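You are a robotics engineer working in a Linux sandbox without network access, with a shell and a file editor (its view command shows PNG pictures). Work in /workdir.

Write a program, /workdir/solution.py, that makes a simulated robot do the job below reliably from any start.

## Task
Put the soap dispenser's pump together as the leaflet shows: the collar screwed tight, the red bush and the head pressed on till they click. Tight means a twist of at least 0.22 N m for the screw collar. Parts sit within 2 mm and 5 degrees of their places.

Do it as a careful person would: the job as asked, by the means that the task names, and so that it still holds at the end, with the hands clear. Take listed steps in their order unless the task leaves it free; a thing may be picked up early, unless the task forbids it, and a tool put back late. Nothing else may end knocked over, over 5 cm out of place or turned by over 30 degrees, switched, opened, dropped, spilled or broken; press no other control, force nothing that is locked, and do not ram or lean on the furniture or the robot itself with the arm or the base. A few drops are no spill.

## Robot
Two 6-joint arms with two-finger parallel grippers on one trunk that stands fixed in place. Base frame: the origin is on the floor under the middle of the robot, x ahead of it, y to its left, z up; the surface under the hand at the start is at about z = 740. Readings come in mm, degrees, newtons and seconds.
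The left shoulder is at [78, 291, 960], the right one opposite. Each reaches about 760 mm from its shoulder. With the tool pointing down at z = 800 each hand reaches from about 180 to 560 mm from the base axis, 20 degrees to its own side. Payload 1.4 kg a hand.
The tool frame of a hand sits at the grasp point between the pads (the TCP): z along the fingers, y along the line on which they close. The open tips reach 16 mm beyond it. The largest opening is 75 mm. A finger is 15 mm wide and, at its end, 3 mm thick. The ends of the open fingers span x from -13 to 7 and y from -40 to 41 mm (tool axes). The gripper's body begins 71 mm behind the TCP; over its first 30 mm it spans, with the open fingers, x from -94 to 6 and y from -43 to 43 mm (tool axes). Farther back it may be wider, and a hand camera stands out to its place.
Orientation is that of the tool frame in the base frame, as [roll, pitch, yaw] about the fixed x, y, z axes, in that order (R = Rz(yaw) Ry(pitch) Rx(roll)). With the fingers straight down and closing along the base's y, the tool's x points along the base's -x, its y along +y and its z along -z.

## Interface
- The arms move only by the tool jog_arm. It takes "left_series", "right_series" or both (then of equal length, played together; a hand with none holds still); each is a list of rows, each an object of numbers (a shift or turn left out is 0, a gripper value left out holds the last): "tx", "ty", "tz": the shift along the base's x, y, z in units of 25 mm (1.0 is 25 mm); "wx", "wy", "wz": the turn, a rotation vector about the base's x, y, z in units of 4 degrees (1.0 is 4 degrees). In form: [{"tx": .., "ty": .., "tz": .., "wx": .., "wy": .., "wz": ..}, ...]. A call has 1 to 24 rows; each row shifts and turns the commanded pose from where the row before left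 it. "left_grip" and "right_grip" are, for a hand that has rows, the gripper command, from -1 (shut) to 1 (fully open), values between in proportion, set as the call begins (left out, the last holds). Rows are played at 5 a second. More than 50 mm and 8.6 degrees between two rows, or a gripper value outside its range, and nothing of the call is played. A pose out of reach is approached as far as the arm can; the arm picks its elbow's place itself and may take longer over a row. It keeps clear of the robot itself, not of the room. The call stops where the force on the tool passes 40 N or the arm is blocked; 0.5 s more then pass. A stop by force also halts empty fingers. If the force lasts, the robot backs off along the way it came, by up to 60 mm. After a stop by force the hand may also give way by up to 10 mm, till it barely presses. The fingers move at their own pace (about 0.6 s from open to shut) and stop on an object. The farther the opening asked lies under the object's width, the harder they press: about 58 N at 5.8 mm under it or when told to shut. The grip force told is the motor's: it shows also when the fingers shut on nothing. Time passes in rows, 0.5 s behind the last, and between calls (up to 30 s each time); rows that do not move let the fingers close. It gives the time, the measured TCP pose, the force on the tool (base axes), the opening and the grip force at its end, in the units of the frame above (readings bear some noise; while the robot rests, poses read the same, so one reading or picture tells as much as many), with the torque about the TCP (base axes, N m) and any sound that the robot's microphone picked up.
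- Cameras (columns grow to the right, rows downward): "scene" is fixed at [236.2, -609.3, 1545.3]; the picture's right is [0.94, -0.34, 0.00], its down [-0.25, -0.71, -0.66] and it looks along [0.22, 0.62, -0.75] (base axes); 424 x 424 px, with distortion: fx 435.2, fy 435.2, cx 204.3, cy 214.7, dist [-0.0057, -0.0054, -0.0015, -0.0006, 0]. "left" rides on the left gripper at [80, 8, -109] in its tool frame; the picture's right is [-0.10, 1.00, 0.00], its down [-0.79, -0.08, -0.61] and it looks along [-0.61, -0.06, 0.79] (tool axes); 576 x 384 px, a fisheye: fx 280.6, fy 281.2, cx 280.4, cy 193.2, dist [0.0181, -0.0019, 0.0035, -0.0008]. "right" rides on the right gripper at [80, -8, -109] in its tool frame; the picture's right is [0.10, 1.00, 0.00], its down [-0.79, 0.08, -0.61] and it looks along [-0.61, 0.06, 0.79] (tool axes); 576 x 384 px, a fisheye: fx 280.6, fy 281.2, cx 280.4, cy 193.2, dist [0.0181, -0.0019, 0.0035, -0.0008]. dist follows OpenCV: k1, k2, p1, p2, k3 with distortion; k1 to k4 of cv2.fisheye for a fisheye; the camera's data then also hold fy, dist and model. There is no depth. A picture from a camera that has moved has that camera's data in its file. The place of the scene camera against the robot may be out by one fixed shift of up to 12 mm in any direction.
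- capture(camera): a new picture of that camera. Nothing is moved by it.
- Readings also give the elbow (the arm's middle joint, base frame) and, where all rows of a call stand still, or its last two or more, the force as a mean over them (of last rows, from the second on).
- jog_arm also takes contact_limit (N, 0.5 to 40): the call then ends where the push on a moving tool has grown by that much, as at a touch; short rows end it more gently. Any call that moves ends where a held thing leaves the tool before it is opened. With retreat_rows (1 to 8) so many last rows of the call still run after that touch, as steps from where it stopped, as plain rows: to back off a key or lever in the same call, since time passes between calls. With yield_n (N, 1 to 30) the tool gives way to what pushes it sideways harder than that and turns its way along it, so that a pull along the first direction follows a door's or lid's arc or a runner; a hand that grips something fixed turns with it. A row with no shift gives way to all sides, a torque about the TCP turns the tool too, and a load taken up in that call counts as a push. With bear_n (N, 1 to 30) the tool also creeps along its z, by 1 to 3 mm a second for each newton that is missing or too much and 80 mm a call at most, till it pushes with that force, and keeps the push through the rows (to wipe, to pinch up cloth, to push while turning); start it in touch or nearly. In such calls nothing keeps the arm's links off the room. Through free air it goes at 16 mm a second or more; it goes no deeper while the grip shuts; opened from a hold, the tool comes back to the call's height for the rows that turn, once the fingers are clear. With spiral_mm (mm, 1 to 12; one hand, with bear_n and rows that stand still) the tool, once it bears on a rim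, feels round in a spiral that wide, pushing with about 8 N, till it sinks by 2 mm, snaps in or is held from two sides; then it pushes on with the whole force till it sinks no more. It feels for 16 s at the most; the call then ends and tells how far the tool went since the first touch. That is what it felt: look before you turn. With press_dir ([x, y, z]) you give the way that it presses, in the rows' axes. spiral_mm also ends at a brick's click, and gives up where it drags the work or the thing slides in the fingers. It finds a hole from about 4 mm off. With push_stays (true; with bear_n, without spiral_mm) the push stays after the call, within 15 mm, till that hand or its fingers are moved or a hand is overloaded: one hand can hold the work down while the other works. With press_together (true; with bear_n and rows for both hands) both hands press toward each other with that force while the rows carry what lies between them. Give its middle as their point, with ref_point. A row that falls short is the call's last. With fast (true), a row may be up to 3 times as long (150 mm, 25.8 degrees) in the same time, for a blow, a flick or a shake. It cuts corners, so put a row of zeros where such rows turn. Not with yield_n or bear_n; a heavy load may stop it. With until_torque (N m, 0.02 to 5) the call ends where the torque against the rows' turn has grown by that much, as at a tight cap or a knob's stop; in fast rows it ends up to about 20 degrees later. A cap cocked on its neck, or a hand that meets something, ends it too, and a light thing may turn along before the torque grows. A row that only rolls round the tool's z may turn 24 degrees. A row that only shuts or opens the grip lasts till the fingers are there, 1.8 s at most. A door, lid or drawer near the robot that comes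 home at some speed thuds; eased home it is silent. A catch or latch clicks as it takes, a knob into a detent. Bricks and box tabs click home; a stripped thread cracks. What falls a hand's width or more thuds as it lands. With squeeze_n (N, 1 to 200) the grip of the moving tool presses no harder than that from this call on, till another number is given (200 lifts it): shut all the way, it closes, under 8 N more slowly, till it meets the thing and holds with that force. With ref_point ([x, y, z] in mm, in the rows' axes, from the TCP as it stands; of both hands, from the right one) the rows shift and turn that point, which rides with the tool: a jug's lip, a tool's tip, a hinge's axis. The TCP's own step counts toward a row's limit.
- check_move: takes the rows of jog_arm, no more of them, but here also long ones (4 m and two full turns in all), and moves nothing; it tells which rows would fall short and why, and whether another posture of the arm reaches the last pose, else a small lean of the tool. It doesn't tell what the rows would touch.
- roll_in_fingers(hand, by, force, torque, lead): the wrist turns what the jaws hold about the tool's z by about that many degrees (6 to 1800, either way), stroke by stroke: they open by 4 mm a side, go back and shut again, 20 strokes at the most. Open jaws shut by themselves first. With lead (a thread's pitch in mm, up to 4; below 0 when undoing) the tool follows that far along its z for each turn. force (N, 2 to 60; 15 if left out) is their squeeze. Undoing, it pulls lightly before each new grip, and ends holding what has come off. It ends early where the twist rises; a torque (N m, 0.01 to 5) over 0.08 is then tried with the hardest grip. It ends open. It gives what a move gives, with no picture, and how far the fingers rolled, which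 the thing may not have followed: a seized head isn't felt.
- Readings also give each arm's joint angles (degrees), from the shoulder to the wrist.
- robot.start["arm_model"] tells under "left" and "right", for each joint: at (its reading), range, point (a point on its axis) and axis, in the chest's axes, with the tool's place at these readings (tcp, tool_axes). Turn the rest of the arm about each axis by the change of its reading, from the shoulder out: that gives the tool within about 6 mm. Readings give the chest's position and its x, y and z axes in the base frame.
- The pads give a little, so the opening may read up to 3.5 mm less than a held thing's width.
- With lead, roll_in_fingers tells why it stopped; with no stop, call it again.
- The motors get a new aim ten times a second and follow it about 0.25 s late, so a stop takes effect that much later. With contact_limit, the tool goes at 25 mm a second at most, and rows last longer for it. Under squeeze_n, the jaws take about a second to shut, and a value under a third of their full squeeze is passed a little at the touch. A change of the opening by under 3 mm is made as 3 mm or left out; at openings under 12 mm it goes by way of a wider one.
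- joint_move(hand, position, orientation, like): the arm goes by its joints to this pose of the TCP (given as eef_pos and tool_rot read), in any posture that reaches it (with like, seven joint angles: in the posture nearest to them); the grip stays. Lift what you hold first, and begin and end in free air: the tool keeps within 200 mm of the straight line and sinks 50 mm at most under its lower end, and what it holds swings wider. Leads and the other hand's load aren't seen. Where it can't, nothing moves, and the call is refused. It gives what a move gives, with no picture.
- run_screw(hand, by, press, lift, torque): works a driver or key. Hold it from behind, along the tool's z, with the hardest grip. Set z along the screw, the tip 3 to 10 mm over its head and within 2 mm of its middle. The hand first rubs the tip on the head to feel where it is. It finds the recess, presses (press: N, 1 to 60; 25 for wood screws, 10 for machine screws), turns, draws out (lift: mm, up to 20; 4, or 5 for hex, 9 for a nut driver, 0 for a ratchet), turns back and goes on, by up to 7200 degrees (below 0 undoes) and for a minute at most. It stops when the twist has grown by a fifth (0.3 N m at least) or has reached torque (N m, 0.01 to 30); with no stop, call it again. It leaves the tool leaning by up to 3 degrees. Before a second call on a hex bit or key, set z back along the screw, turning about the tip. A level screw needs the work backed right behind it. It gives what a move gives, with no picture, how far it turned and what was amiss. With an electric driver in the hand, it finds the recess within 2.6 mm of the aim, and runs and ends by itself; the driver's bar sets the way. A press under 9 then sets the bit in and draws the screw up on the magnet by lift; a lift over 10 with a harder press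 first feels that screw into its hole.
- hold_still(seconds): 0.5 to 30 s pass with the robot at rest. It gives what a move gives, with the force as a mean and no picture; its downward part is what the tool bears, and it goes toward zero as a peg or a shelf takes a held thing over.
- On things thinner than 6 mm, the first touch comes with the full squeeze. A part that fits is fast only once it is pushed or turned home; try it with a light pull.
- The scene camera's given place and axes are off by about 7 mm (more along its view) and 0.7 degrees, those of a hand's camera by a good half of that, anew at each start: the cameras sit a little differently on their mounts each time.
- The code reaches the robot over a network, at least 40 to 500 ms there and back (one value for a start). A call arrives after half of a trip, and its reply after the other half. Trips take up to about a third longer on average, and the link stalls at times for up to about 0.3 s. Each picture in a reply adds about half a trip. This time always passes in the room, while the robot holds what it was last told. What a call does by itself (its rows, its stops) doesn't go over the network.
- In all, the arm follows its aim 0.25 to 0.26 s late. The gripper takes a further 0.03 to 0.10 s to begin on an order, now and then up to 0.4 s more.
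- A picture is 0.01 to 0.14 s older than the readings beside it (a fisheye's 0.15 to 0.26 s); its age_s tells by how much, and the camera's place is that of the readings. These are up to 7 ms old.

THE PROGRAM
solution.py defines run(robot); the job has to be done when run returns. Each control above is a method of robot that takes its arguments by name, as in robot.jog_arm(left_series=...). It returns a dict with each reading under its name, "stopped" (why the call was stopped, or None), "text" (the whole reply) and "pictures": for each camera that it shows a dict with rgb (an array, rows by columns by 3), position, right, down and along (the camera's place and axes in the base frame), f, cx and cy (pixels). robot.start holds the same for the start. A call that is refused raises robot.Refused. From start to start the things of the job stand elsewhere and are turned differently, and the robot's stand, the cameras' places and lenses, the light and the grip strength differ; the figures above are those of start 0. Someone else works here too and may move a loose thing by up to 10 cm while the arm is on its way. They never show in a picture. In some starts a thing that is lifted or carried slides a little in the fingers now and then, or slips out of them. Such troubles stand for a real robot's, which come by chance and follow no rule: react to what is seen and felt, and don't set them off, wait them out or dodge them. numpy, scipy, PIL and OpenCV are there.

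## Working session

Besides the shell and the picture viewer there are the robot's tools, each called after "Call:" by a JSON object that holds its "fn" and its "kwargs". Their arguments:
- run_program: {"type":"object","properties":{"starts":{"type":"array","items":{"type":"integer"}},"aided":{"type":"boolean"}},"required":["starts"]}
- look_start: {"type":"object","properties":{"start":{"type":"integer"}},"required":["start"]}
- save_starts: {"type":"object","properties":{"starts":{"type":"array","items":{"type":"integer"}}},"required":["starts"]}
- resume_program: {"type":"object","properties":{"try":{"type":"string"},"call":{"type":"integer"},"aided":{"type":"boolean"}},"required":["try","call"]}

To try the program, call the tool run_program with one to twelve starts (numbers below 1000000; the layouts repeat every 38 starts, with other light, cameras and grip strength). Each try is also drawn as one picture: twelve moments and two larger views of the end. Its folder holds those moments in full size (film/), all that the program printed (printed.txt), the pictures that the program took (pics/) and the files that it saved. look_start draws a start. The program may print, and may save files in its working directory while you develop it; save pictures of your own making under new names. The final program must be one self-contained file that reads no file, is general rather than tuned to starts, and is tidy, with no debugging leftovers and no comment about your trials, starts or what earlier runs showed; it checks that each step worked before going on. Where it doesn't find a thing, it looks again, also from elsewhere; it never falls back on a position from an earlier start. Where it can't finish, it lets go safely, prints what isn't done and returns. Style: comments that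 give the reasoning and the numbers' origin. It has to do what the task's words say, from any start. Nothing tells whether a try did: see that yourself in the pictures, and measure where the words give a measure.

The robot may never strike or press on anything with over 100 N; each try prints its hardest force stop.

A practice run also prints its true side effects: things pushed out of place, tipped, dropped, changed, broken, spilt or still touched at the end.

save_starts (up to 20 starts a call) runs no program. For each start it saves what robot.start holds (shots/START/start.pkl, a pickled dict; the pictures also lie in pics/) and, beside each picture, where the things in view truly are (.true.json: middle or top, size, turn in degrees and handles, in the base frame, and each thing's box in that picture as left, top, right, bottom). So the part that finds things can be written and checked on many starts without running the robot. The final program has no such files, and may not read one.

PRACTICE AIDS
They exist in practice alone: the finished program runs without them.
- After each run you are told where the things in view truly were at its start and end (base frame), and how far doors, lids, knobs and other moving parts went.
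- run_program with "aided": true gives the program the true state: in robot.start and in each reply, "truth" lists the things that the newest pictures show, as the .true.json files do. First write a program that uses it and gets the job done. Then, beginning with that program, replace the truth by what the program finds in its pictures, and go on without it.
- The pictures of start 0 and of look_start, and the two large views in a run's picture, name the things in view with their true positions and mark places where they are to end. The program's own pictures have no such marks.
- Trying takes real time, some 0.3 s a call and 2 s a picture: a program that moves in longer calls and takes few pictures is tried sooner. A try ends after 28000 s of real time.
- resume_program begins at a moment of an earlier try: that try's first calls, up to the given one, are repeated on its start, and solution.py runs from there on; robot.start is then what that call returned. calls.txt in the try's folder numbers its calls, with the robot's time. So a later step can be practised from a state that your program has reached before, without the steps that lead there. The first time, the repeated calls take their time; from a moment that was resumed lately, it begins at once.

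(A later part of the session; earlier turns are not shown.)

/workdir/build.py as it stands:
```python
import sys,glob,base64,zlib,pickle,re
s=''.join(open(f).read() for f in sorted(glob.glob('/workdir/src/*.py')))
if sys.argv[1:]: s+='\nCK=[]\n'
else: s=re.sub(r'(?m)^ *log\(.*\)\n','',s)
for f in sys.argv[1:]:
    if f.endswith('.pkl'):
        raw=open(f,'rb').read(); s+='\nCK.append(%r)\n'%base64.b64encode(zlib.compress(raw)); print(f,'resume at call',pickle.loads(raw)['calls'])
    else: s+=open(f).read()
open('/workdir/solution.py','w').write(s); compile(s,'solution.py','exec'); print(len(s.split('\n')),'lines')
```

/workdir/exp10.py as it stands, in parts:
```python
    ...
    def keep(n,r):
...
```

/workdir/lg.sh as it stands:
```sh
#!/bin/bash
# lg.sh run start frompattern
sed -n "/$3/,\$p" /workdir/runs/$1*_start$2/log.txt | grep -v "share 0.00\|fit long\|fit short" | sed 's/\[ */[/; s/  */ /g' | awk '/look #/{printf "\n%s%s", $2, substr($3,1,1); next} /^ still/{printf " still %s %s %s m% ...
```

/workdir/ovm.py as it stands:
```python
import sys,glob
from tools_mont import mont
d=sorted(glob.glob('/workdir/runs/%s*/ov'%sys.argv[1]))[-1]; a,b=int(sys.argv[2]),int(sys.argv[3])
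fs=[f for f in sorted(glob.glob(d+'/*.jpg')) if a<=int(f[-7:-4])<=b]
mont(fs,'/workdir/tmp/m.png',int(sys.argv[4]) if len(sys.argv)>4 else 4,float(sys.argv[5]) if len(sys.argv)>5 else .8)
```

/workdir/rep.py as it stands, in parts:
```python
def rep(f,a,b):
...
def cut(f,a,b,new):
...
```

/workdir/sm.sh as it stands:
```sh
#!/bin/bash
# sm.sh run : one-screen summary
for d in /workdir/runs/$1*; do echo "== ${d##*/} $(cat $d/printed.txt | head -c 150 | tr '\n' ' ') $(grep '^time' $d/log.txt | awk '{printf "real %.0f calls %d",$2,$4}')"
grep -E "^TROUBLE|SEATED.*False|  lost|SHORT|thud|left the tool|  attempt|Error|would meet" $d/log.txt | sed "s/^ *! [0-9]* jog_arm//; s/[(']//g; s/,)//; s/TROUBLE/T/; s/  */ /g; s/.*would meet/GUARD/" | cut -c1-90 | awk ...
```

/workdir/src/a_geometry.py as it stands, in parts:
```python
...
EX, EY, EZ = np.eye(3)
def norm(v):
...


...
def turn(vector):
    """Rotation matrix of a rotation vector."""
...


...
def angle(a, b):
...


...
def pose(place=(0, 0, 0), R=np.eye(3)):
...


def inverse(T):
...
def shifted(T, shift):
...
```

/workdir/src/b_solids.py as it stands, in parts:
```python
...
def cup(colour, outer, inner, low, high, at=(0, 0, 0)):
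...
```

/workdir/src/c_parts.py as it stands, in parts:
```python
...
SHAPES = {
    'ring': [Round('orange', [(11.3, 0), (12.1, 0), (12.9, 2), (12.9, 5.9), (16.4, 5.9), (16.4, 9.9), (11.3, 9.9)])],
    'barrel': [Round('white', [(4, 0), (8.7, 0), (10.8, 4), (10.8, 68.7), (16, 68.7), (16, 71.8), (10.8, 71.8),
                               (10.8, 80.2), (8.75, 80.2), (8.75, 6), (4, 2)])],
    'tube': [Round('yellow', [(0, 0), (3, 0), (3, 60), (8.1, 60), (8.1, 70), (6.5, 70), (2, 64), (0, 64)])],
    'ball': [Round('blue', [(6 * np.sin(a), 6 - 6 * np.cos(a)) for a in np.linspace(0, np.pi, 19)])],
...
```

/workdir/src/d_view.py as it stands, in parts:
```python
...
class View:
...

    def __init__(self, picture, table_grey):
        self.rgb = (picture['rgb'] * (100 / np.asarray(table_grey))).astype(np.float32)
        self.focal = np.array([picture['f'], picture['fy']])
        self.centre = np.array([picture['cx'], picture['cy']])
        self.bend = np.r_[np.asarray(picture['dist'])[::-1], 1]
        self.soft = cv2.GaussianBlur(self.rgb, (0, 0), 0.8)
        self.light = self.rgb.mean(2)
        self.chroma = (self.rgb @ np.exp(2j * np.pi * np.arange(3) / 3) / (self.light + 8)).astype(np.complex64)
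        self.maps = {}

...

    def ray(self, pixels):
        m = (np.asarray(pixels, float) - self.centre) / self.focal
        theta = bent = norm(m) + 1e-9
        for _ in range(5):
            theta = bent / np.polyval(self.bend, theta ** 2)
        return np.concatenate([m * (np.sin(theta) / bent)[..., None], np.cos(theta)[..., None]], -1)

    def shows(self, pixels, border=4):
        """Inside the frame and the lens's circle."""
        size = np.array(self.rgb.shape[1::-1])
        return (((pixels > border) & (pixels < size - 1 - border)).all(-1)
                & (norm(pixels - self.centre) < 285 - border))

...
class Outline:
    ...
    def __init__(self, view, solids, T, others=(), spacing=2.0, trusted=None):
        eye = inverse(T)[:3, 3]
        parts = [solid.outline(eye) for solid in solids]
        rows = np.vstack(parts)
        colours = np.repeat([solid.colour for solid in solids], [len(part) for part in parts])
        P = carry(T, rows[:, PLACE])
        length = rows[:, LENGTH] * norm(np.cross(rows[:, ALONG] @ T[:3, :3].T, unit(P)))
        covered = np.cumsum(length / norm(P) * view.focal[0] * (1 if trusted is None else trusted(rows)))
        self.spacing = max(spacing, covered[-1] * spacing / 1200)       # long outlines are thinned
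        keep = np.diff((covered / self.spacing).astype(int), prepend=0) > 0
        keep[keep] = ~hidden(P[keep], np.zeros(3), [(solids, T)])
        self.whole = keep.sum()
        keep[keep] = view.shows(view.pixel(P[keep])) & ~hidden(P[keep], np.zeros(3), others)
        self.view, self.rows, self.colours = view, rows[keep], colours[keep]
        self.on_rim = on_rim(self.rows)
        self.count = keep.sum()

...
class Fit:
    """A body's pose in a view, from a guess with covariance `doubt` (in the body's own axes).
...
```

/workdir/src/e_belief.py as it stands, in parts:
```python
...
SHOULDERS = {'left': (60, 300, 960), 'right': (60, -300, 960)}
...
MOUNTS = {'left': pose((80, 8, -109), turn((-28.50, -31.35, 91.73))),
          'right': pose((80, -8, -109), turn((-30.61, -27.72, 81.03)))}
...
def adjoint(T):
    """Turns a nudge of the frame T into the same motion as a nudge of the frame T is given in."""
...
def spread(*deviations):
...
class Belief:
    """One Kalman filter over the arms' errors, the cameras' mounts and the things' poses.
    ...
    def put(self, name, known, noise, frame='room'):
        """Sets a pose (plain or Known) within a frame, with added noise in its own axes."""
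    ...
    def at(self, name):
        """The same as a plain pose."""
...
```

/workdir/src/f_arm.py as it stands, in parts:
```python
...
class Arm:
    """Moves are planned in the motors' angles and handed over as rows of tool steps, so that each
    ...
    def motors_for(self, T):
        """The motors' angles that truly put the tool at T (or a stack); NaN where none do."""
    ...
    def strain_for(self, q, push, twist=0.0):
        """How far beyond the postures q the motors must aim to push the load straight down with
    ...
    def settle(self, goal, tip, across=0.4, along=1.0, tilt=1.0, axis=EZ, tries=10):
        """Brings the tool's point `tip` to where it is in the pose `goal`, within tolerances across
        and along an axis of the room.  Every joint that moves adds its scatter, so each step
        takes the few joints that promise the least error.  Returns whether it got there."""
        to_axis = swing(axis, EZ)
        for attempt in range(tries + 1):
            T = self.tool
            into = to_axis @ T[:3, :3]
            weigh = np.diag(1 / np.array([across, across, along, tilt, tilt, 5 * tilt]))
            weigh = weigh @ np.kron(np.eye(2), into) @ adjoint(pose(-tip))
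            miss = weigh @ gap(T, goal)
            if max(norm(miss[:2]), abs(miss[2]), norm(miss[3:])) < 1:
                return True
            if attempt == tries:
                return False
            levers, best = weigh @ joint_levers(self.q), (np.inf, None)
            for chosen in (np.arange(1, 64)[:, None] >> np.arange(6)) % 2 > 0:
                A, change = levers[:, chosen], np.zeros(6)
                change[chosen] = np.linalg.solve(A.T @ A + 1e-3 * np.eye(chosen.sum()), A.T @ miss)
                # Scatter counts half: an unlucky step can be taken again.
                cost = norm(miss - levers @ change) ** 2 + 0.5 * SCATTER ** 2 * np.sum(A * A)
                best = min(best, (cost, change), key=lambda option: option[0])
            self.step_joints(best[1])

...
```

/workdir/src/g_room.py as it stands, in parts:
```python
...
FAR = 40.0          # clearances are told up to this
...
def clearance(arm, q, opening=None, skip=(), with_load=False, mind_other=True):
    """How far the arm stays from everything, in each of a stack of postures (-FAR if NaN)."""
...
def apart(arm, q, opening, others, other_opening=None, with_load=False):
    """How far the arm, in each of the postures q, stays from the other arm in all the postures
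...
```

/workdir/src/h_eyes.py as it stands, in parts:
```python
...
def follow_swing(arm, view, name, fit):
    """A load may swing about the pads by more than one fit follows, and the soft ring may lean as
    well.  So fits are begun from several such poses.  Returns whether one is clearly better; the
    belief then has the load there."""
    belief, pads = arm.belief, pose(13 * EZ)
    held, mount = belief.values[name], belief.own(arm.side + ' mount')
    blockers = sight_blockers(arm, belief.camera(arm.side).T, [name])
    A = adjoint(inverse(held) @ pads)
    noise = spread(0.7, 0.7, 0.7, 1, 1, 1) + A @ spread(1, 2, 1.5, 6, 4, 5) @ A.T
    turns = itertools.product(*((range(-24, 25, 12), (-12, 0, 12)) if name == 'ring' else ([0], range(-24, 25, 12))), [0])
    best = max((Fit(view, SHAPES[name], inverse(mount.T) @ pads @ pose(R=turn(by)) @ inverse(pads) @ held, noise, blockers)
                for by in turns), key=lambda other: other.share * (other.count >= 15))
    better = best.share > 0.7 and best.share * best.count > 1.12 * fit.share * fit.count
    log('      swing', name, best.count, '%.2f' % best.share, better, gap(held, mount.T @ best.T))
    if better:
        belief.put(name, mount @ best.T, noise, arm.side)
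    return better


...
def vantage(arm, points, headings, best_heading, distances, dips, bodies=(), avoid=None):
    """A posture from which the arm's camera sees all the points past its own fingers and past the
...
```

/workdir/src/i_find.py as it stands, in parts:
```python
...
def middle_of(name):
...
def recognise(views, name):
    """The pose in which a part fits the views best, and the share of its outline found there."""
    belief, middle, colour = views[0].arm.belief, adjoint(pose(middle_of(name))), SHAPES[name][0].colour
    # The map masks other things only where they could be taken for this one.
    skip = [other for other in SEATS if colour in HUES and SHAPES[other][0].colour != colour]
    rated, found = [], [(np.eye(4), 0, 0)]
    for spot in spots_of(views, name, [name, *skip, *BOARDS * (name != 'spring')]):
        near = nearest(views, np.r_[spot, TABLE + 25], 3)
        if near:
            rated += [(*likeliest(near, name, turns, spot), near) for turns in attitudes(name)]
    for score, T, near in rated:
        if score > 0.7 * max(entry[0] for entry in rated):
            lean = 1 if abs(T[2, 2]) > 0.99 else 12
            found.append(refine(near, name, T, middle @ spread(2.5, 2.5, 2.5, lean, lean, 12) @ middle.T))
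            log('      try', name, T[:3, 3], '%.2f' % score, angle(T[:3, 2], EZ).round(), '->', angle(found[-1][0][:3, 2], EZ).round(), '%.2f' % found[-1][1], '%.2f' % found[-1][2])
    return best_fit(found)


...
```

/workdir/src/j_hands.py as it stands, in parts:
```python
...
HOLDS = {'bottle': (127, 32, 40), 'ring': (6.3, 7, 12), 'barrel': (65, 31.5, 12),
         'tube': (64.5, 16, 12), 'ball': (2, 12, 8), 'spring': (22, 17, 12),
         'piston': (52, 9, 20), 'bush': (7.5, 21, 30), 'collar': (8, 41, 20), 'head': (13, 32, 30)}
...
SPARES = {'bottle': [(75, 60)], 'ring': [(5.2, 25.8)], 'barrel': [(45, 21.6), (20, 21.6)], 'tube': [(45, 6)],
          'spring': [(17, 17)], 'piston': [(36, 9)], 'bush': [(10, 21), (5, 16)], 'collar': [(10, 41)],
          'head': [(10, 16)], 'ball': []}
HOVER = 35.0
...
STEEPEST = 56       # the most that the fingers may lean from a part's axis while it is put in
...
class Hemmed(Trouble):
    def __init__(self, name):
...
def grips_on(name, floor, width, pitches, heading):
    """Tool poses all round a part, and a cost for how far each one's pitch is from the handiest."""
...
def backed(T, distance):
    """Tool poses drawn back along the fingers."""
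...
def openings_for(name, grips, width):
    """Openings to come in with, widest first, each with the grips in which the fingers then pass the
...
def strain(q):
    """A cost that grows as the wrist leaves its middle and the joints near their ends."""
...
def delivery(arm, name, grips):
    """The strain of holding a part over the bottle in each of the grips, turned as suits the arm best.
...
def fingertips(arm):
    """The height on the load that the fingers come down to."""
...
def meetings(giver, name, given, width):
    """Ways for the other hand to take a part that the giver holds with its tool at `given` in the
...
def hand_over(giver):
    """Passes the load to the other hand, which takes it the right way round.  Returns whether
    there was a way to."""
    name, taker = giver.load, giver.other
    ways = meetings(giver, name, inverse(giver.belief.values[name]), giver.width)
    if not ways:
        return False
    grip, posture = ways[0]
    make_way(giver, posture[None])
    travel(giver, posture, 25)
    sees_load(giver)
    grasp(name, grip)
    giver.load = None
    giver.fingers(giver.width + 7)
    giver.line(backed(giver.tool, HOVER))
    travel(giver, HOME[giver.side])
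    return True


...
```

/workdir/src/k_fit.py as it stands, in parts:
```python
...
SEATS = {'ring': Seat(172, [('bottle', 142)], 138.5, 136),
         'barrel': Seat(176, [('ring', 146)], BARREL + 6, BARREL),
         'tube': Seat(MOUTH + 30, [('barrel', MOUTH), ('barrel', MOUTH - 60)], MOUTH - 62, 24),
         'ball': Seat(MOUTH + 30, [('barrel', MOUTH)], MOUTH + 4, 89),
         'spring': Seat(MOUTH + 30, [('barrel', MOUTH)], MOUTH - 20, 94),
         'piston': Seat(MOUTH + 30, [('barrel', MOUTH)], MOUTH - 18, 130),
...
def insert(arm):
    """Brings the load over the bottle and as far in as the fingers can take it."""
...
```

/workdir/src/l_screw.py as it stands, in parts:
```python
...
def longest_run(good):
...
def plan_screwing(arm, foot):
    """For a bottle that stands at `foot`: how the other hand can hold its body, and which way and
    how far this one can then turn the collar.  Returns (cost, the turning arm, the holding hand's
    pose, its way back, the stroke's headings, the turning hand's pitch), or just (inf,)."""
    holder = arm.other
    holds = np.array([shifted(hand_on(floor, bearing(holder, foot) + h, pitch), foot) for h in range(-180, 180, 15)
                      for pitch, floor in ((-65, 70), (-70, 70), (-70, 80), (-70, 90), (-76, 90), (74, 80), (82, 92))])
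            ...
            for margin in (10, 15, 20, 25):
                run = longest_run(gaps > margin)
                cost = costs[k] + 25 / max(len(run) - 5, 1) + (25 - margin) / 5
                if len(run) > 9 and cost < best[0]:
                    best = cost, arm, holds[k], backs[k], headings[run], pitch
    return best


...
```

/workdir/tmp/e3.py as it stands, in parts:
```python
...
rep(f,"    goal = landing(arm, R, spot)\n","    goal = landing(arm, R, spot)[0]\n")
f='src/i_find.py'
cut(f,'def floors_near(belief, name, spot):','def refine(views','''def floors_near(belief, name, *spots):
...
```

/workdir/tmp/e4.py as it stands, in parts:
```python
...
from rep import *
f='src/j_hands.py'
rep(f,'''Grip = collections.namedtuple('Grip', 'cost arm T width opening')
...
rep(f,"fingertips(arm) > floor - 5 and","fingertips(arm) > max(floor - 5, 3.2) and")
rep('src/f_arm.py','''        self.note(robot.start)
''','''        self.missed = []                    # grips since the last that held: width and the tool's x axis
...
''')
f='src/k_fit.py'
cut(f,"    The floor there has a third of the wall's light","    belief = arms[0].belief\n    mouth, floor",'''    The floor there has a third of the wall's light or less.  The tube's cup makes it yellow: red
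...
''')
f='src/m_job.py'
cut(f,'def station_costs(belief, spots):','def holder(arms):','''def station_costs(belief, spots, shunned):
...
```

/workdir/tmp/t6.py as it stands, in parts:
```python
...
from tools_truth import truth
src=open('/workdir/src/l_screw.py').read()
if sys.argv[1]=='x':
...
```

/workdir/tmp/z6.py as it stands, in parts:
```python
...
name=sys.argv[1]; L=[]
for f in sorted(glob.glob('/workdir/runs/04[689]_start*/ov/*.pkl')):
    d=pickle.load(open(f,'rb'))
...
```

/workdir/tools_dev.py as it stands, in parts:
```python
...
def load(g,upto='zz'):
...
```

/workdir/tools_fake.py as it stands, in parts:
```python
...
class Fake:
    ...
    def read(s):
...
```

```bash
cd /workdir && python3 - <<'EOF'
from rep import *
import re
rep('src/d_view.py',"        self.whole = keep.sum()\n","")
cut('src/d_view.py','    def ray(self','    def shows(','')
rep('src/i_find.py',"belief, middle, colour = views[0].arm.belief, adjoint(pose(middle_of(name))), SHAPES[name][0].colour","middle, colour = adjoint(pose(middle_of(name))), SHAPES[name][0].colour")
rep('src/j_hands.py',"    name, taker = giver.load, giver.other\n    ways","    name = giver.load\n    ways")
rep('src/d_view.py',"def __init__(self, picture, table_grey):","def __init__(self, picture, grey):")
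rep('src/d_view.py',"np.asarray(table_grey)","np.asarray(grey)")
rep('src/f_arm.py',"for attempt in range(tries + 1)","for done in range(tries + 1)")
rep('src/f_arm.py',"if attempt == tries","if done == tries")
s=open('src/k_fit.py').read(); s=re.sub(r'\bsight\(','look_twice(',s); open('src/k_fit.py','w').write(s)
s=open('src/m_job.py').read(); s=re.sub(r'\bholder\(','loaded(',s); open('src/m_job.py','w').write(s)
s=open('src/l_screw.py').read(); s=re.sub(r'\btwist\(','twists(',s)
s=s.replace("run = longest_run(gaps > margin)","stroke = longest_run(gaps > margin)").replace("len(run)","len(stroke)").replace("headings[run]","headings[stroke]"); open('src/l_screw.py','w').write(s)
EOF
grep -n "sight(\|holder(\|twist(\|\.ray(" dev_*.py src/*.py; awk 'length>120 && !/^ *log\(/ {print FILENAME":"FNR": "$0}' src/*.py
```

```text
src/c_parts.py:17:     'bush': [Round('crimson', [(6.3, 0), (7.3, 0), (8.2, 2), (8.2, 6), (10.6, 6), (10.6, 15.1), (5.3, 15.1), (5.3, 9)])],
src/c_parts.py:19:     'head': [Round('teal', [(5, 0), (7.8, 0), (7.8, 11.8), (15.9, 15.6), (15.9, 24.5), (12.6, 25.8), (0, 25.8), (0, 12), (5, 12)]),
src/c_parts.py:20:              Block('teal', [(x, side * y, z) for x, y in ((13, 6.6), (41.1, 3.55)) for side in (1, -1) for z in (17.3, 22.7)])],
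src/c_parts.py:23:                Round('green', [(0, 89.2), (30, 89.2), (30, 105.7), (16.5, 124.2), (16.5, 142), (13.25, 142), (13.25, 100), (0, 100)])],
src/c_parts.py:26:              cup('wood', 11.8, 9.3, 12, 20, (64, 0, 0)), cup('wood', 16.3, 13.8, 12, 19.6), cup('wood', 5.3, 0, 12, 25.6, (-64, 0, 0))],
src/c_parts.py:28:               cup('wood', 5, 3, 12, 18, (-32, 0, 0)), cup('wood', 4.4, 0, 12, 31.4, (32, 0, 0)), cup('wood', 11.3, 8.8, 12, 20, (96, 0, 0))],
src/f_arm.py:27:     count = int(4 * max(norm(steps[:, :3]).max() / pace, norm(steps[:, 3:]).max() / turning, np.abs(b - a).max() / 40)) + 1
src/f_arm.py:141:             aims += [q + self.sag(q) + way * DEAD_BAND + (push and self.strain_for(q, push)) for q in ramp_to(a, b, pace)]
src/g_room.py:31:     camera = [(x, MOUNTS[side][1, 3], z, radius) for x, z, radius in ((84, -113, 26), (55, -128, 12), (30, -130, 12), (5, -130, 12))]
src/g_room.py:90:         out[real] = np.minimum(least, apart(arm, q[real], opening, arm.other.q[None], None, with_load) if mind_other else FAR)
src/g_room.py:103:         gaps = cdist(ours[0][:, :mine].reshape(-1, 3), theirs[0][:, :yours].reshape(-1, 3)) - np.tile(theirs[1][:yours], len(others))
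src/g_room.py:134:     raised = [q + (0, -lift, fold, lift - fold, 0, 0) for q in ends for lift, fold in ((10, 0), (20, 0), (25, 20), (40, 30))]
src/h_eyes.py:101:     turns = itertools.product(*((range(-24, 25, 12), (-12, 0, 12)) if name == 'ring' else ([0], range(-24, 25, 12))), [0])
src/h_eyes.py:102:     best = max((Fit(view, SHAPES[name], inverse(mount.T) @ pads @ pose(R=turn(by)) @ inverse(pads) @ held, noise, blockers)
src/i_find.py:359:         q = vantage(arm, points, own + way * np.arange(10, 111, 20), own + way * aside, distances, (30, 40, 50, 65), bodies)
src/j_hands.py:69:     return [(width + play, closes & np.all([passes(width + play, back) for back in (0, 6, 14)], 0)) for play in (14, 8, 4.5)]
src/j_hands.py:89:     return np.max([strain(arm.motors_for(shifted(tools, up * EZ))) for up in (SEATS[name].free, SEATS[name].above + 5)], 0).min(0)
src/j_hands.py:97:         stages = [backed(T @ grips, back) for back in (0, 6, 18, HOVER)] + [shifted(T @ grips, up * EZ) for up in (15, rise_for(name))]
src/j_hands.py:134:         if len(tried) < 25 and len(rated) < 8 and all(angle(grip.T[:3, 2], T[:3, 2]) > 8 or arm is not grip.arm for arm, T in tried):
src/j_hands.py:136:             rated += [(grip.cost + 5 + taken.cost, grip) for taken, _ in meetings(grip.arm, name, grip.T, grip.width)[:1]]
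src/j_hands.py:142:             grips = np.array([hand_on(12, 90 * way, pitch, -12.6 * way) for way in (1, -1) for pitch in range(-35, STEEPEST, 3)])
src/j_hands.py:220:     fits = arm.load == 'ball' or lean < STEEPEST + 6 and fingertips(arm) > max(floor - 5, 3.2) and arm.opening < width + 3
src/j_hands.py:259:     theirs = np.array([[taker.motors_for(backed(parts[some] @ grip.T, back)) for grip in options] for back in (0, HOVER)])
src/j_hands.py:263:         room = min(clearance(arm, stages, OPEN, [name], mind_other=False).min() for arm, stages in ((giver, postures), (taker, theirs[:, k, i])))
src/k_fit.py:217:             rings = [[turn(a * EZ) @ (radius, 0, 0) for a in range(0, 360, 15)] for radius in (3, *np.arange(6, 9, 0.5), 10)]
src/m_job.py:38:     cost = (norm(spots - (370, 0.7 * SHOULDERS[arm.side][1])) + 5 * np.maximum(70 - gaps_at(arm.belief, spots, SHAPES), 0)
src/m_job.py:168:         tops = [carry(belief.at(name), 2 * middle_of(name)) for name in ('bottle', *SEATS) if belief.chain(name)[-1] == 'room']
```

```bash
cd /workdir && python3 - <<'EOF'
from rep import *
def wrap(f,head,tail,indent):
    rep('src/'+f,head+' '+tail,head+'\n'+' '*indent+tail)
wrap('c_parts.py',"(10.6, 6), (10.6, 15.1),","(5.3, 15.1), (5.3, 9)",31)
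wrap('c_parts.py',"(15.9, 24.5), (12.6, 25.8),","(0, 25.8)",28)
wrap('c_parts.py',"for x, y in ((13, 6.6), (41.1, 3.55))","for side in",28)
wrap('c_parts.py',"(16.5, 124.2), (16.5, 142),","(13.25, 142)",31)
wrap('c_parts.py',"cup('wood', 16.3, 13.8, 12, 19.6),","cup('wood', 5.3",13)
wrap('c_parts.py',"cup('wood', 4.4, 0, 12, 31.4, (32, 0, 0)),","cup('wood', 11.3",14)
rep('src/f_arm.py',"""    count = int(4 * max(norm(steps[:, :3]).max() / pace, norm(steps[:, 3:]).max() / turning, np.abs(b - a).max() / 40)) + 1
""","""    rows = max(norm(steps[:, :3]).max() / pace, norm(steps[:, 3:]).max() / turning, np.abs(b - a).max() / 40)
    count = int(4 * rows) + 1
""")
wrap('f_arm.py',"(push and self.strain_for(q, push))","for q in ramp_to",21)
wrap('g_room.py',"camera = [(x, MOUNTS[side][1, 3], z, radius)","for x, z",14)
rep('src/g_room.py',"""        out[real] = np.minimum(least, apart(arm, q[real], opening, arm.other.q[None], None, with_load) if mind_other else FAR)
""","""        other = apart(arm, q[real], opening, arm.other.q[None], None, with_load) if mind_other else FAR
        out[real] = np.minimum(least, other)
""")
rep('src/g_room.py',"""theirs[0][:, :yours].reshape(-1, 3)) - np.tile(theirs[1][:yours], len(others))
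""","""theirs[0][:, :yours].reshape(-1, 3))
        gaps -= np.tile(theirs[1][:yours], len(others))
""")
wrap('g_room.py',"for q in ends","for lift, fold",14)
cut('src/h_eyes.py',"    turns = itertools.product(","    better = ","""    wide = range(-24, 25, 12)
    turns = itertools.product(*((wide, (-12, 0, 12)) if name == 'ring' else ([0], wide)), [0])
    guesses = [inverse(mount.T) @ pads @ pose(R=turn(by)) @ inverse(pads) @ held for by in turns]
    best = max((Fit(view, SHAPES[name], guess, noise, blockers) for guess in guesses),
               key=lambda other: other.share * (other.count >= 15))
""")
rep('src/i_find.py',"""        q = vantage(arm, points, own + way * np.arange(10, 111, 20), own + way * aside,""","""        headings = own + way * np.arange(10, 111, 20)
        q = vantage(arm, points, headings, own + way * aside,""")
wrap('j_hands.py',"for back in (0, 6, 14)], 0))","for play in",12)
rep('src/j_hands.py',"""    return np.max([strain(arm.motors_for(shifted(tools, up * EZ))) for up in (SEATS[name].free, SEATS[name].above + 5)], 0).min(0)
""","""    heights = SEATS[name].free, SEATS[name].above + 5
    return np.max([strain(arm.motors_for(shifted(tools, up * EZ))) for up in heights], 0).min(0)
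""")
rep('src/j_hands.py',"""(0, 6, 18, HOVER)] + [shifted(T @ grips, up * EZ)""","""(0, 6, 18, HOVER)]
        stages += [shifted(T @ grips, up * EZ)""")
rep('src/j_hands.py',"""        if len(tried) < 25 and len(rated) < 8 and all(angle(grip.T[:3, 2], T[:3, 2]) > 8 or arm is not grip.arm for arm, T in tried):
            tried.append((grip.arm, grip.T))
            rated += [(grip.cost + 5 + taken.cost, grip) for taken, _ in meetings(grip.arm, name, grip.T, grip.width)[:1]]
""","""        if len(tried) == 25 or len(rated) >= 8:
            break
        if all(angle(grip.T[:3, 2], T[:3, 2]) > 8 or arm is not grip.arm for arm, T in tried):
            tried.append((grip.arm, grip.T))
            rated += [(grip.cost + 5 + taken.cost, grip) for taken, _ in meetings(grip.arm, name, grip.T, grip.width)]
""")
wrap('j_hands.py',"-12.6 * way) for way in (1, -1)","for pitch",30)
rep('src/j_hands.py',"""    fits = arm.load == 'ball' or lean < STEEPEST + 6 and fingertips(arm) > max(floor - 5, 3.2) and arm.opening < width + 3
    return fits and np.isfinite(delivery(arm, arm.load, inverse(arm.belief.values[arm.load])[None])[0])
""","""    fits = lean < STEEPEST + 6 and fingertips(arm) > max(floor - 5, 3.2) and arm.opening < width + 3
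    reaches = np.isfinite(delivery(arm, arm.load, inverse(arm.belief.values[arm.load])[None])[0])
    return (fits or arm.load == 'ball') and reaches
""")
wrap('j_hands.py',"for grip in options]","for back in (0, HOVER)])",23)
wrap('j_hands.py',"mind_other=False).min()","for arm, stages",19)
wrap('k_fit.py',"for a in range(0, 360, 15)]","for radius",21)
rep('src/m_job.py',"""    cost = (norm(spots - (370, 0.7 * SHOULDERS[arm.side][1])) + 5 * np""","""    cost = (norm(spots - (370, 0.7 * SHOULDERS[arm.side][1]))
            + 5 * np""")
wrap('m_job.py',"for name in ('bottle', *SEATS)","if belief.chain",16)
EOF
python3 build.py && python3 lint.py | grep -v shadows; export OMP_NUM_THREADS=1; python3 build.py dev_hooks.py dev_run.py; cat tools_dev.py | head -20; python3 tmp/l3.py runs/058_start210 2>&1 | cut -c1-250
```

```text
2713 lines
unused top ['run', '_']
unused attr set()
long lines 0 120
2849 lines
import sys, glob, types, pickle, numpy as np, cv2
def source(upto='zz'):
    return ''.join(open(f).read() for f in sorted(glob.glob('/workdir/src/*.py')) if f.split('/')[-1][:len(upto)]<=upto)
def load(g,upto='zz'):
    for f in sorted(glob.glob('/workdir/src/*.py')):
        if f.split('/')[-1][:len(upto)]<=upto: exec(compile(open(f).read(),f,'exec'),g)
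np.set_printoptions(suppress=True,linewidth=200,precision=2)
NAMES={'soap dispenser':'bottle','seal ring':'ring','pump barrel':'barrel','dip tube':'tube','valve ball':'ball','pump spring':'spring','pump piston':'piston','guide bush':'bush','screw collar':'collar','pump head':'head','leaflet':'leaflet'}
def tname(t): return NAMES.get(t['name']) or {320:'long',256:'short'}.get(int(t['size'][0]),t['name'])
HEIGHT=dict(bottle=142,ring=10,barrel=80,tube=70,ball=12,spring=36,piston=67,bush=15,collar=23,head=26,long=74,short=62,leaflet=265)
def tpose(t):
    "upright things only"
    a=np.radians(t['yaw']); T=np.eye(4); T[:2,:2]=[[np.cos(a),-np.sin(a)],[np.sin(a),np.cos(a)]]
    T[:3,3]=[*t['centre'][:2],t['foot_top_z'][0]]
    if tname(t)=='head': T[:3,3]+=T[:3,1]*13; T[:3,:2]=np.c_[-T[:3,1],T[:3,0]]
    if tname(t)=='barrel': T[:3,3]-=T[:3,0]*1
    return T
def campose(pic):
    U,_,V=np.linalg.svd(np.c_[pic['right'],pic['down'],pic['along']]); T=np.eye(4); T[:3,:3]=U@V; T[:3,3]=pic['position']; return T
def show(view,marks,zoom=3,crop=None,gamma=.7,rot=True):
start210 [('bottle', [-10, -1, 0]), ('ring', [-11, -3, 0]), ('barrel', [-11, 0, 0]), ('tube', [-16, -2, -1]), ('ball', [-11, 0, 0]), ('spring', [-13, 0, 0]), ('piston', [-16, -3, 0]), ('bush', [-11, -1, 6]), ('collar', [-17, -2, 0]), ('head', [-15, 1
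right cost 3.5 25.8 39.8 tool z [ 0.2  0.7 -0.6] x [-0.2 -0.6 -0.8]
   landing -54 tilt 76 drop 32
left cost 4.8 25.8 39.8 tool z [-0.2 -0.7 -0.6] x [ 0.2  0.6 -0.8]
   landing -57 tilt 73 drop 39
right cost 2.9 25.8 39.8 tool z [ 0.7  0.4 -0.6] x [-0.6 -0.3 -0.8]
   landing -54 tilt 76 drop 33
```

Call:
{"fn": "run_program", "kwargs": {"starts": [228,229,230,231,232,233,234,235], "aided": true}}

```text
start 228: the program ran to its end; ended at 1084 s after 610 calls; force stops 0; side effects: none; picture: runs/059_start228/film.png
truly, at the start (base frame, mm): soap dispenser middle [618.0, 87.0, 811.0], turned -103.0 degrees; seal ring middle [526.0, -128.0, 745.0], turned 159.0 degrees; pump barrel middle [580.0, 164.0, 780.0], turned 156.0 degrees; dip tube middle [408.0, -378.0, 789.0], turned -97.0 degrees; valve ball middle [420.0, 132.0, 746.0], turned -92.0 degrees; pump spring middle [603.0, 9.0, 758.0], turned -142.0 degrees; pump piston middle [416.0, -314.0, 785.0], turned -97.0 degrees; guide bush middle [486.0, 36.0, 747.0], turned -81.0 degrees; screw collar middle [415.0, -6.0, 751.0], turned 142.0 degrees; pump head middle [595.0, 241.0, 753.0], turned 43.0 degrees; drying board middle [423.0, -251.0, 777.0], turned -97.0 degrees; drying board middle [495.0, 200.0, 771.0], turned -92.0 degrees
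truly, at the end (base frame, mm): soap dispenser middle [319.0, -4.0, 811.0], turned -128.0 degrees; pump barrel middle [319.0, -4.0, 858.0], turned 118.0 degrees; pump piston middle [319.0, -4.0, 903.0], turned -69.0 degrees; guide bush middle [319.0, -4.0, 900.0], turned 145.0 degrees; screw collar middle [319.0, -4.0, 880.0], turned 128.0 degrees; pump head middle [320.0, -17.0, 937.0], turned 4.0 degrees; drying board middle [423.0, -251.0, 777.0], turned -97.0 degrees; drying board middle [495.0, 200.0, 771.0], turned -92.0 degrees
The pump is put together.

start 229: the program ran to its end; ended at 824 s after 441 calls; force stops 0; side effects: none; picture: runs/059_start229/film.png
truly, at the start (base frame, mm): soap dispenser middle [536.0, -88.0, 811.0], turned 104.0 degrees; seal ring middle [415.0, -260.0, 745.0], turned 90.0 degrees; pump barrel middle [422.0, 190.0, 780.0], turned 82.0 degrees; dip tube middle [565.0, -455.0, 789.0], turned -81.0 degrees; pump spring middle [589.0, -171.0, 748.0], turned -79.0 degrees; pump piston middle [555.0, -392.0, 785.0], turned -81.0 degrees; guide bush middle [603.0, 91.0, 750.0], turned 106.0 degrees; screw collar middle [428.0, -159.0, 751.0], turned 37.0 degrees; pump head middle [497.0, 86.0, 765.0], turned -118.0 degrees; drying board middle [544.0, -329.0, 777.0], turned -81.0 degrees
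truly, at the end (base frame, mm): soap dispenser middle [357.0, 3.0, 811.0], turned 131.0 degrees; seal ring middle [357.0, 4.0, 881.0], turned 131.0 degrees; pump barrel middle [357.0, 4.0, 858.0], turned 50.0 degrees; pump piston middle [357.0, 4.0, 903.0], turned -20.0 degrees; guide bush middle [603.0, 91.0, 750.0], turned 106.0 degrees; screw collar middle [428.0, -159.0, 751.0], turned 37.0 degrees; pump head middle [498.0, 87.0, 765.0], turned -118.0 degrees; drying board middle [543.0, -330.0, 777.0], turned -81.0 degrees; drying board middle [533.0, 134.0, 771.0], turned -78.0 degrees
Gave up, as no hand can get at the bush.  Not done: put the bush in; put the collar in; screw the collar tight; put the head in.

start 230: the program ran to its end; ended at 926 s after 588 calls; force stops 0; side effects: none; picture: runs/059_start230/film.png
truly, at the start (base frame, mm): soap dispenser middle [348.0, -244.0, 811.0], turned 25.0 degrees; seal ring middle [424.0, -38.0, 745.0], turned 56.0 degrees; pump barrel middle [499.0, -14.0, 780.0], turned 89.0 degrees; dip tube middle [509.0, -390.0, 789.0], turned -90.0 degrees; valve ball middle [403.0, 96.0, 746.0], turned 15.0 degrees; pump spring middle [421.0, -188.0, 758.0], turned -81.0 degrees; pump piston middle [509.0, -326.0, 785.0], turned -90.0 degrees; guide bush middle [423.0, 311.0, 747.0], turned -126.0 degrees; screw collar middle [573.0, 6.0, 751.0], turned 77.0 degrees; pump head middle [616.0, 277.0, 753.0], turned 118.0 degrees; drying board middle [508.0, -262.0, 777.0], turned -90.0 degrees; drying board middle [493.0, 204.0, 771.0], turned -85.0 degrees
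truly, at the end (base frame, mm): soap dispenser middle [344.0, 1.0, 811.0], turned 123.0 degrees; pump barrel middle [344.0, 1.0, 858.0], turned 54.0 degrees; pump piston middle [343.0, 1.0, 903.0], turned -68.0 degrees; guide bush middle [344.0, 1.0, 900.0], turned 164.0 degrees; screw collar middle [344.0, 1.0, 880.0], turned 72.0 degrees; pump head middle [356.0, -3.0, 937.0], turned 71.0 degrees; drying board middle [508.0, -262.0, 777.0], turned -90.0 degrees; drying board middle [493.0, 204.0, 771.0], turned -85.0 degrees
The pump is put together.

start 231: the program ran to its end; ended at 1122 s after 626 calls; force stops 0; side effects: none; picture: runs/059_start231/film.png
truly, at the start (base frame, mm): soap dispenser middle [424.0, -28.0, 811.0], turned -1.0 degrees; seal ring middle [441.0, -348.0, 745.0], turned -166.0 degrees; pump barrel middle [602.0, 233.0, 780.0], turned 160.0 degrees; dip tube middle [521.0, -360.0, 789.0], turned -102.0 degrees; valve ball middle [415.0, 174.0, 746.0], turned 150.0 degrees; pump spring middle [563.0, -478.0, 758.0], turned 155.0 degrees; pump piston middle [534.0, -298.0, 785.0], turned -102.0 degrees; guide bush middle [579.0, 62.0, 747.0], turned -105.0 degrees; screw collar middle [503.0, -161.0, 759.0], turned -134.0 degrees; pump head middle [603.0, -4.0, 753.0], turned 9.0 degrees; drying board middle [503.0, 162.0, 771.0], turned -88.0 degrees
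truly, at the end (base frame, mm): soap dispenser middle [353.0, -5.0, 811.0], turned 13.0 degrees; pump barrel middle [353.0, -4.0, 858.0], turned 108.0 degrees; pump piston middle [352.0, -4.0, 903.0], turned -105.0 degrees; guide bush middle [353.0, -4.0, 900.0], turned 133.0 degrees; screw collar middle [353.0, -5.0, 880.0], turned -117.0 degrees; pump head middle [345.0, -15.0, 937.0], turned -35.0 degrees; drying board middle [503.0, 162.0, 771.0], turned -88.0 degrees; drying board middle [547.0, -235.0, 777.0], turned -102.0 degrees
The pump is put together.

start 232: the program ran to its end; ended at 878 s after 570 calls; force stops 0; side effects: none; picture: runs/059_start232/film.png
truly, at the start (base frame, mm): soap dispenser middle [516.0, -29.0, 811.0], turned 96.0 degrees; seal ring middle [569.0, -213.0, 745.0], turned 28.0 degrees; pump barrel middle [554.0, 174.0, 780.0], turned 119.0 degrees; dip tube middle [448.0, -413.0, 789.0], turned -83.0 degrees; valve ball middle [354.0, 80.0, 746.0], turned 103.0 degrees; pump spring middle [379.0, -86.0, 758.0], turned -132.0 degrees; pump piston middle [441.0, -350.0, 785.0], turned -83.0 degrees; guide bush middle [436.0, 31.0, 747.0], turned 68.0 degrees; screw collar middle [559.0, -126.0, 751.0], turned -116.0 degrees; pump head middle [478.0, 106.0, 765.0], turned 52.0 degrees; drying board middle [434.0, -286.0, 777.0], turned -83.0 degrees; drying board middle [436.0, 173.0, 771.0], turned -88.0 degrees
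truly, at the end (base frame, mm): soap dispenser middle [350.0, -7.0, 811.0], turned 111.0 degrees; pump barrel middle [350.0, -7.0, 858.0], turned 88.0 degrees; pump piston middle [349.0, -7.0, 903.0], turned -41.0 degrees; guide bush middle [350.0, -7.0, 900.0], turned 110.0 degrees; screw collar middle [350.0, -7.0, 880.0], turned -95.0 degrees; pump head middle [357.0, -18.0, 937.0], turned 35.0 degrees; drying board middle [433.0, -286.0, 777.0], turned -84.0 degrees; drying board middle [436.0, 173.0, 771.0], turned -88.0 degrees
The pump is put together.

start 233: the program ran to its end; ended at 868 s after 548 calls; force stops 0; side effects: none; picture: runs/059_start233/film.png
truly, at the start (base frame, mm): soap dispenser middle [554.0, -124.0, 811.0], turned 172.0 degrees; seal ring middle [525.0, -282.0, 745.0], turned 35.0 degrees; pump barrel middle [435.0, 273.0, 792.0], turned -115.0 degrees; dip tube middle [423.0, -326.0, 789.0], turned -89.0 degrees; valve ball middle [434.0, -3.0, 746.0], turned 178.0 degrees; pump spring middle [370.0, -394.0, 758.0], turned 145.0 degrees; pump piston middle [422.0, -262.0, 785.0], turned -89.0 degrees; guide bush middle [388.0, 34.0, 747.0], turned 103.0 degrees; screw collar middle [524.0, -13.0, 751.0], turned -121.0 degrees; pump head middle [313.0, 101.0, 765.0], turned 60.0 degrees; drying board middle [361.0, 170.0, 771.0], turned -105.0 degrees; drying board middle [422.0, -198.0, 777.0], turned -89.0 degrees
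truly, at the end (base frame, mm): soap dispenser middle [320.0, -22.0, 811.0], turned -159.0 degrees; pump barrel middle [320.0, -22.0, 858.0], turned -172.0 degrees; pump piston middle [320.0, -22.0, 903.0], turned -49.0 degrees; guide bush middle [320.0, -22.0, 900.0], turned 86.0 degrees; screw collar middle [320.0, -22.0, 880.0], turned -119.0 degrees; pump head middle [331.0, -29.0, 938.0], turned 54.0 degrees; drying board middle [421.0, -198.0, 777.0], turned -90.0 degrees; drying board middle [361.0, 170.0, 771.0], turned -105.0 degrees
The pump is put together.

start 234: the program ran to its end; ended at 1070 s after 627 calls; force stops 0; side effects: none; picture: runs/059_start234/film.png
truly, at the start (base frame, mm): soap dispenser middle [439.0, 6.0, 811.0], turned -78.0 degrees; seal ring middle [526.0, 15.0, 745.0], turned -110.0 degrees; pump barrel middle [590.0, 377.0, 753.0], turned 99.0 degrees; dip tube middle [449.0, -371.0, 789.0], turned -91.0 degrees; pump spring middle [544.0, -374.0, 758.0], turned -140.0 degrees; pump piston middle [450.0, -307.0, 785.0], turned -91.0 degrees; guide bush middle [398.0, 118.0, 759.0], turned 3.0 degrees; screw collar middle [351.0, -197.0, 751.0], turned -149.0 degrees; pump head middle [348.0, -118.0, 753.0], turned -32.0 degrees; drying board middle [451.0, -243.0, 777.0], turned -91.0 degrees; drying board middle [464.0, 233.0, 771.0], turned -103.0 degrees
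truly, at the end (base frame, mm): soap dispenser middle [350.0, 3.0, 811.0], turned -89.0 degrees; pump barrel middle [350.0, 3.0, 858.0], turned 37.0 degrees; pump piston middle [350.0, 3.0, 903.0], turned -53.0 degrees; guide bush middle [350.0, 3.0, 900.0], turned -20.0 degrees; screw collar middle [350.0, 3.0, 880.0], turned -132.0 degrees; pump head middle [345.0, -9.0, 937.0], turned -21.0 degrees; drying board middle [450.0, -243.0, 777.0], turned -91.0 degrees; drying board middle [464.0, 233.0, 771.0], turned -103.0 degrees
The pump is put together.

start 235: the program ran to its end; ended at 894 s after 543 calls; force stops 0; side effects: none; picture: runs/059_start235/film.png
truly, at the start (base frame, mm): soap dispenser middle [519.0, 82.0, 811.0], turned -172.0 degrees; seal ring middle [577.0, -16.0, 745.0], turned -45.0 degrees; pump barrel middle [484.0, 480.0, 780.0], turned 93.0 degrees; dip tube middle [392.0, -280.0, 789.0], turned -93.0 degrees; pump spring middle [396.0, -48.0, 770.0], turned -137.0 degrees; pump piston middle [395.0, -216.0, 785.0], turned -93.0 degrees; guide bush middle [392.0, 66.0, 747.0], turned -67.0 degrees; screw collar middle [337.0, -107.0, 758.0], turned 73.0 degrees; pump head middle [365.0, 228.0, 753.0], turned 123.0 degrees; drying board middle [398.0, -152.0, 777.0], turned -93.0 degrees; drying board middle [455.0, 300.0, 771.0], turned -90.0 degrees
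truly, at the end (base frame, mm): soap dispenser middle [308.0, -6.0, 811.0], turned 154.0 degrees; pump barrel middle [307.0, -6.0, 858.0], turned 13.0 degrees; pump piston middle [307.0, -6.0, 903.0], turned -70.0 degrees; guide bush middle [307.0, -6.0, 900.0], turned -83.0 degrees; screw collar middle [308.0, -6.0, 880.0], turned 24.0 degrees; pump head middle [319.0, -9.0, 937.0], turned 74.0 degrees; drying board middle [455.0, 300.0, 771.0], turned -90.0 degrees; drying board middle [398.0, -152.0, 777.0], turned -93.0 degrees
The pump is put together.
```

```bash
cd /workdir; ./sm.sh 059 8 2>&1 | cut -c1-150; ./lg.sh 059 229 "CHECKPOINT bush" 170 | grep -v "^#" | head -40
```

```text
== 059_start228 The pump is put together.  real 1212 calls 610
== 059_start229 Gave up, as no hand can get at the bush.  Not done: put the bush in; put the collar in; screw the collar tight; put the head in.  real
   10x T bush no hand can get at the bush
== 059_start230 The pump is put together.  real 1175 calls 588
== 059_start231 The pump is put together.  real 1326 calls 626
   1x T bush a straight move leaves the reach of the arm
   3x T head the head is not to be seen in the hand
== 059_start232 The pump is put together.  real 1171 calls 570
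== 059_start233 The pump is put together.  real 1085 calls 548
== 059_start234 The pump is put together.  real 1235 calls 627
   4x SEATED tube False
   1x T tube the tube is not where it was
== 059_start235 The pump is put together.  real 1145 calls 543

CHECKPOINT bush call 377 real 641 cpu 131
 try bush [604.44 86.7 740. ] 0.23 0.0 -> 7.0 0.62 0.35
 try bush [602.82 91.72 743.65] 0.26 30.0 -> 20.0 0.61 0.33
 try bush [609.23 86.7 746.32] 0.26 60.0 -> 75.0 0.62 0.34
 try bush [594.4 82.93 750.6 ] 0.31 90.0 -> 90.0 0.87 0.46
 try bush [606.23 92.3 756.73] 0.32 120.0 -> 115.0 0.52 0.30
 try bush [600.67 88.45 758.37] 0.27 150.0 -> 159.0 0.49 0.30
 locate bush 2 0.87
 bush belief [600.06 87.74 750.58] tilt 90.3 sd [0.45 0.93 0.87] truth [603.0, 91.0, 750.0] 90 [735.0, 765.0]
TROUBLE ('bush',) no hand can get at the bush
 try bush [603.86 89.4 743.65] 0.29 30.0 -> 23.0 0.69 0.36
 try bush [606.62 89.4 746.32] 0.24 60.0 -> 88.0 0.71 0.42
 try bush [593.54 85.63 750.6 ] 0.31 90.0 -> 90.0 0.85 0.49
 try bush [591.79 89.4 756.73] 0.29 120.0 -> 117.0 0.55 0.29
 try bush [599.81 89.4 758.37] 0.28 150.0 -> 156.0 0.53 0.33
 locate bush 2 0.85
 bush belief [599.91 87.74 750.74] tilt 90.6 sd [0.46 0.91 0.82] truth [603.0, 91.0, 750.0] 90 [735.0, 765.0]
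TROUBLE ('bush',) no hand can get at the bush
 try bush [605.48 89.52 743.65] 0.27 30.0 -> 19.0 0.69 0.37
 try bush [599.68 93.98 746.32] 0.24 60.0 -> 55.0 0.47 0.25
 try bush [593.41 85.74 750.6 ] 0.28 90.0 -> 90.0 0.87 0.49
 try bush [593.41 89.52 756.73] 0.30 120.0 -> 111.0 0.55 0.31
 try bush [599.68 89.52 758.37] 0.27 150.0 -> 160.0 0.52 0.32
 locate bush 2 0.87
 bush belief [599.79 88.01 750.71] tilt 90.4 sd [0.46 0.87 0.78] truth [603.0, 91.0, 750.0] 90 [735.0, 765.0]
TROUBLE ('bush',) no hand can get at the bush
 try bush [601.72 84.74 743.65] 0.25 30.0 -> 19.0 0.68 0.37
 try bush [609.88 88.01 746.32] 0.25 60.0 -> 87.0 0.63 0.39
 try bush [593.3 84.23 750.6 ] 0.32 90.0 -> 91.0 0.87 0.48
 try bush [606.88 93.61 756.73] 0.26 120.0 -> 123.0 0.48 0.27
 try bush [599.56 89.76 758.37] 0.31 150.0 -> 155.0 0.51 0.32
 locate bush 2 0.87
 bush belief [599.74 87.96 750.79] tilt 90.5 sd [0.46 0.85 0.75] truth [603.0, 91.0, 750.0] 90 [735.0, 765.0]
TROUBLE ('bush',) no hand can get at the bush
 try bush [603.57 89.73 743.65] 0.26 30.0 -> 22.0 0.65 0.35
 try bush [606.34 89.73 746.32] 0.23 60.0 -> 76.0 0.66 0.36
 try bush [593.26 85.95 750.6 ] 0.28 90.0 -> 91.0 0.86 0.46
 try bush [605.09 93.57 756.73] 0.25 120.0 -> 113.0 0.50 0.30
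 try bush [601.42 86.46 758.37] 0.21 150.0 -> 153.0 0.49 0.27
```

```bash
cd /workdir && cat > tmp/g1.py <<'EOF'
import sys; sys.path.insert(0,'/workdir')
import numpy as np, tools_dev, pickle, cv2, itertools, json, glob, os, time
tools_dev.load(globals()); log=print
np.set_printoptions(suppress=True,precision=2,linewidth=200)
def state(d,tag):
    ck=pickle.load(open(d+'/ck_%s.pkl'%tag,'rb')); b=Belief(SHAPES); b.__dict__.update(ck['b']); arms=[]
    for s in ck['arms']:
        a=Arm.__new__(Arm); a.__dict__.update({'missed':[],**s}); a.belief=b; arms.append(a)
    arms[0].other,arms[1].other=arms[1],arms[0]
    return b,arms,ck['truth']
EOF
cat > tmp/g2.py <<'EOF'
exec(open('/workdir/tmp/g1.py').read())
d='/workdir/runs/059_start229'
b,arms,truth=state(d,'bush')
f=sorted(glob.glob(d+'/ov/*.pkl'))[-1]; p=pickle.load(open(f,'rb')); T=p['things']['bush']; print(f,T)
b.put('bush',T,spread(1,1,1,1,1,1)); print('in board',(inverse(b.at('short'))@T).round(2))
name='bush'; uphill = np.degrees(np.arctan2(*belief.at(name)[2, 1::-1])) if 0 else np.degrees(np.arctan2(*T[2,1::-1]))
for top,span in SPARES[name]:
    grips,costs=grips_on(name,-top,span,range(-90,91,10),-uphill); grips=pose(R=turn(180*EX))@grips
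    for a in arms:
        q=a.motors_for(T@grips); qh=a.motors_for(backed(T@grips,HOVER)); ok=~np.isnan(q).any(1)&~np.isnan(qh).any(1)
        op=openings_for(name,grips,span)
        print(top,span,a.side,'reach',ok.sum(),[(o,(ok&ps).sum(),np.sort(clearance(a,q[ok&ps],o,[name],mind_other=False))[-3:]) for o,ps in op])
floor,width,_=HOLDS[name]
grips,costs=grips_on(name,floor,width,range(-90,91,10),uphill)
for a in arms:
    q=a.motors_for(T@grips); qh=a.motors_for(backed(T@grips,HOVER)); ok=~np.isnan(q).any(1)&~np.isnan(qh).any(1)
    op=openings_for(name,grips,width)
    print('direct',a.side,'reach',ok.sum(),[(o,(ok&ps).sum(),np.sort(clearance(a,q[ok&ps],o,[name],mind_other=False))[-3:]) for o,ps in op])
EOF
export OMP_NUM_THREADS=1; python3 tmp/g2.py; grep -h "grasp bush" runs/*_start{1,39}/log.txt; python3 ovm.py 059_start229 160 163 4 0.7; ls runs/059_start229/ov | tail -2
```

```text
/workdir/runs/059_start229/ov/162.pkl [[ -0.02  -0.26   0.97 592.46]
 [  0.     0.97   0.26  86.05]
 [ -1.     0.01  -0.02 750.92]
 [  0.     0.     0.     1.  ]]
in board [[-0.01 -1.   -0.06 55.79]
 [-0.02 -0.06  1.   51.03]
 [-1.    0.01 -0.02 10.91]
 [ 0.    0.    0.    1.  ]]
10 21 left reach 83 [(35, np.int64(83), array([-1.44, -1.17, -0.8 ])), (29, np.int64(83), array([-1.33, -0.99, -0.31])), (25.5, np.int64(83), array([-1.23, -0.89, -0.21]))]
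10 21 right reach 74 [(35, np.int64(74), array([-3.3 , -2.62, -1.44])), (29, np.int64(74), array([-3.32, -2.77, -1.44])), (25.5, np.int64(74), array([-3.4 , -2.85, -1.44]))]
5 16 left reach 83 [(30, np.int64(63), array([-4.48, -4.42, -3.67])), (24, np.int64(63), array([-4.63, -4.42, -3.5 ])), (20.5, np.int64(63), array([-4.72, -4.42, -3.4 ]))]
5 16 right reach 74 [(30, np.int64(71), array([-5.98, -4.48, -4.42])), (24, np.int64(71), array([-5.2 , -4.63, -4.42])), (20.5, np.int64(71), array([-4.75, -4.72, -4.42]))]
direct left reach 2 [(35, np.int64(2), array([-44.43, -16.64])), (29, np.int64(2), array([-44.43, -13.75])), (25.5, np.int64(2), array([-44.43, -12.98]))]
direct right reach 0 [(35, np.int64(0), array([], dtype=float64)), (29, np.int64(0), array([], dtype=float64)), (25.5, np.int64(0), array([], dtype=float64))]
grasp bush left cost 16.9 opening 25.5 pitch 110
grasp bush right cost 11.5 opening 35 pitch 30
162.jpg
162.pkl
```

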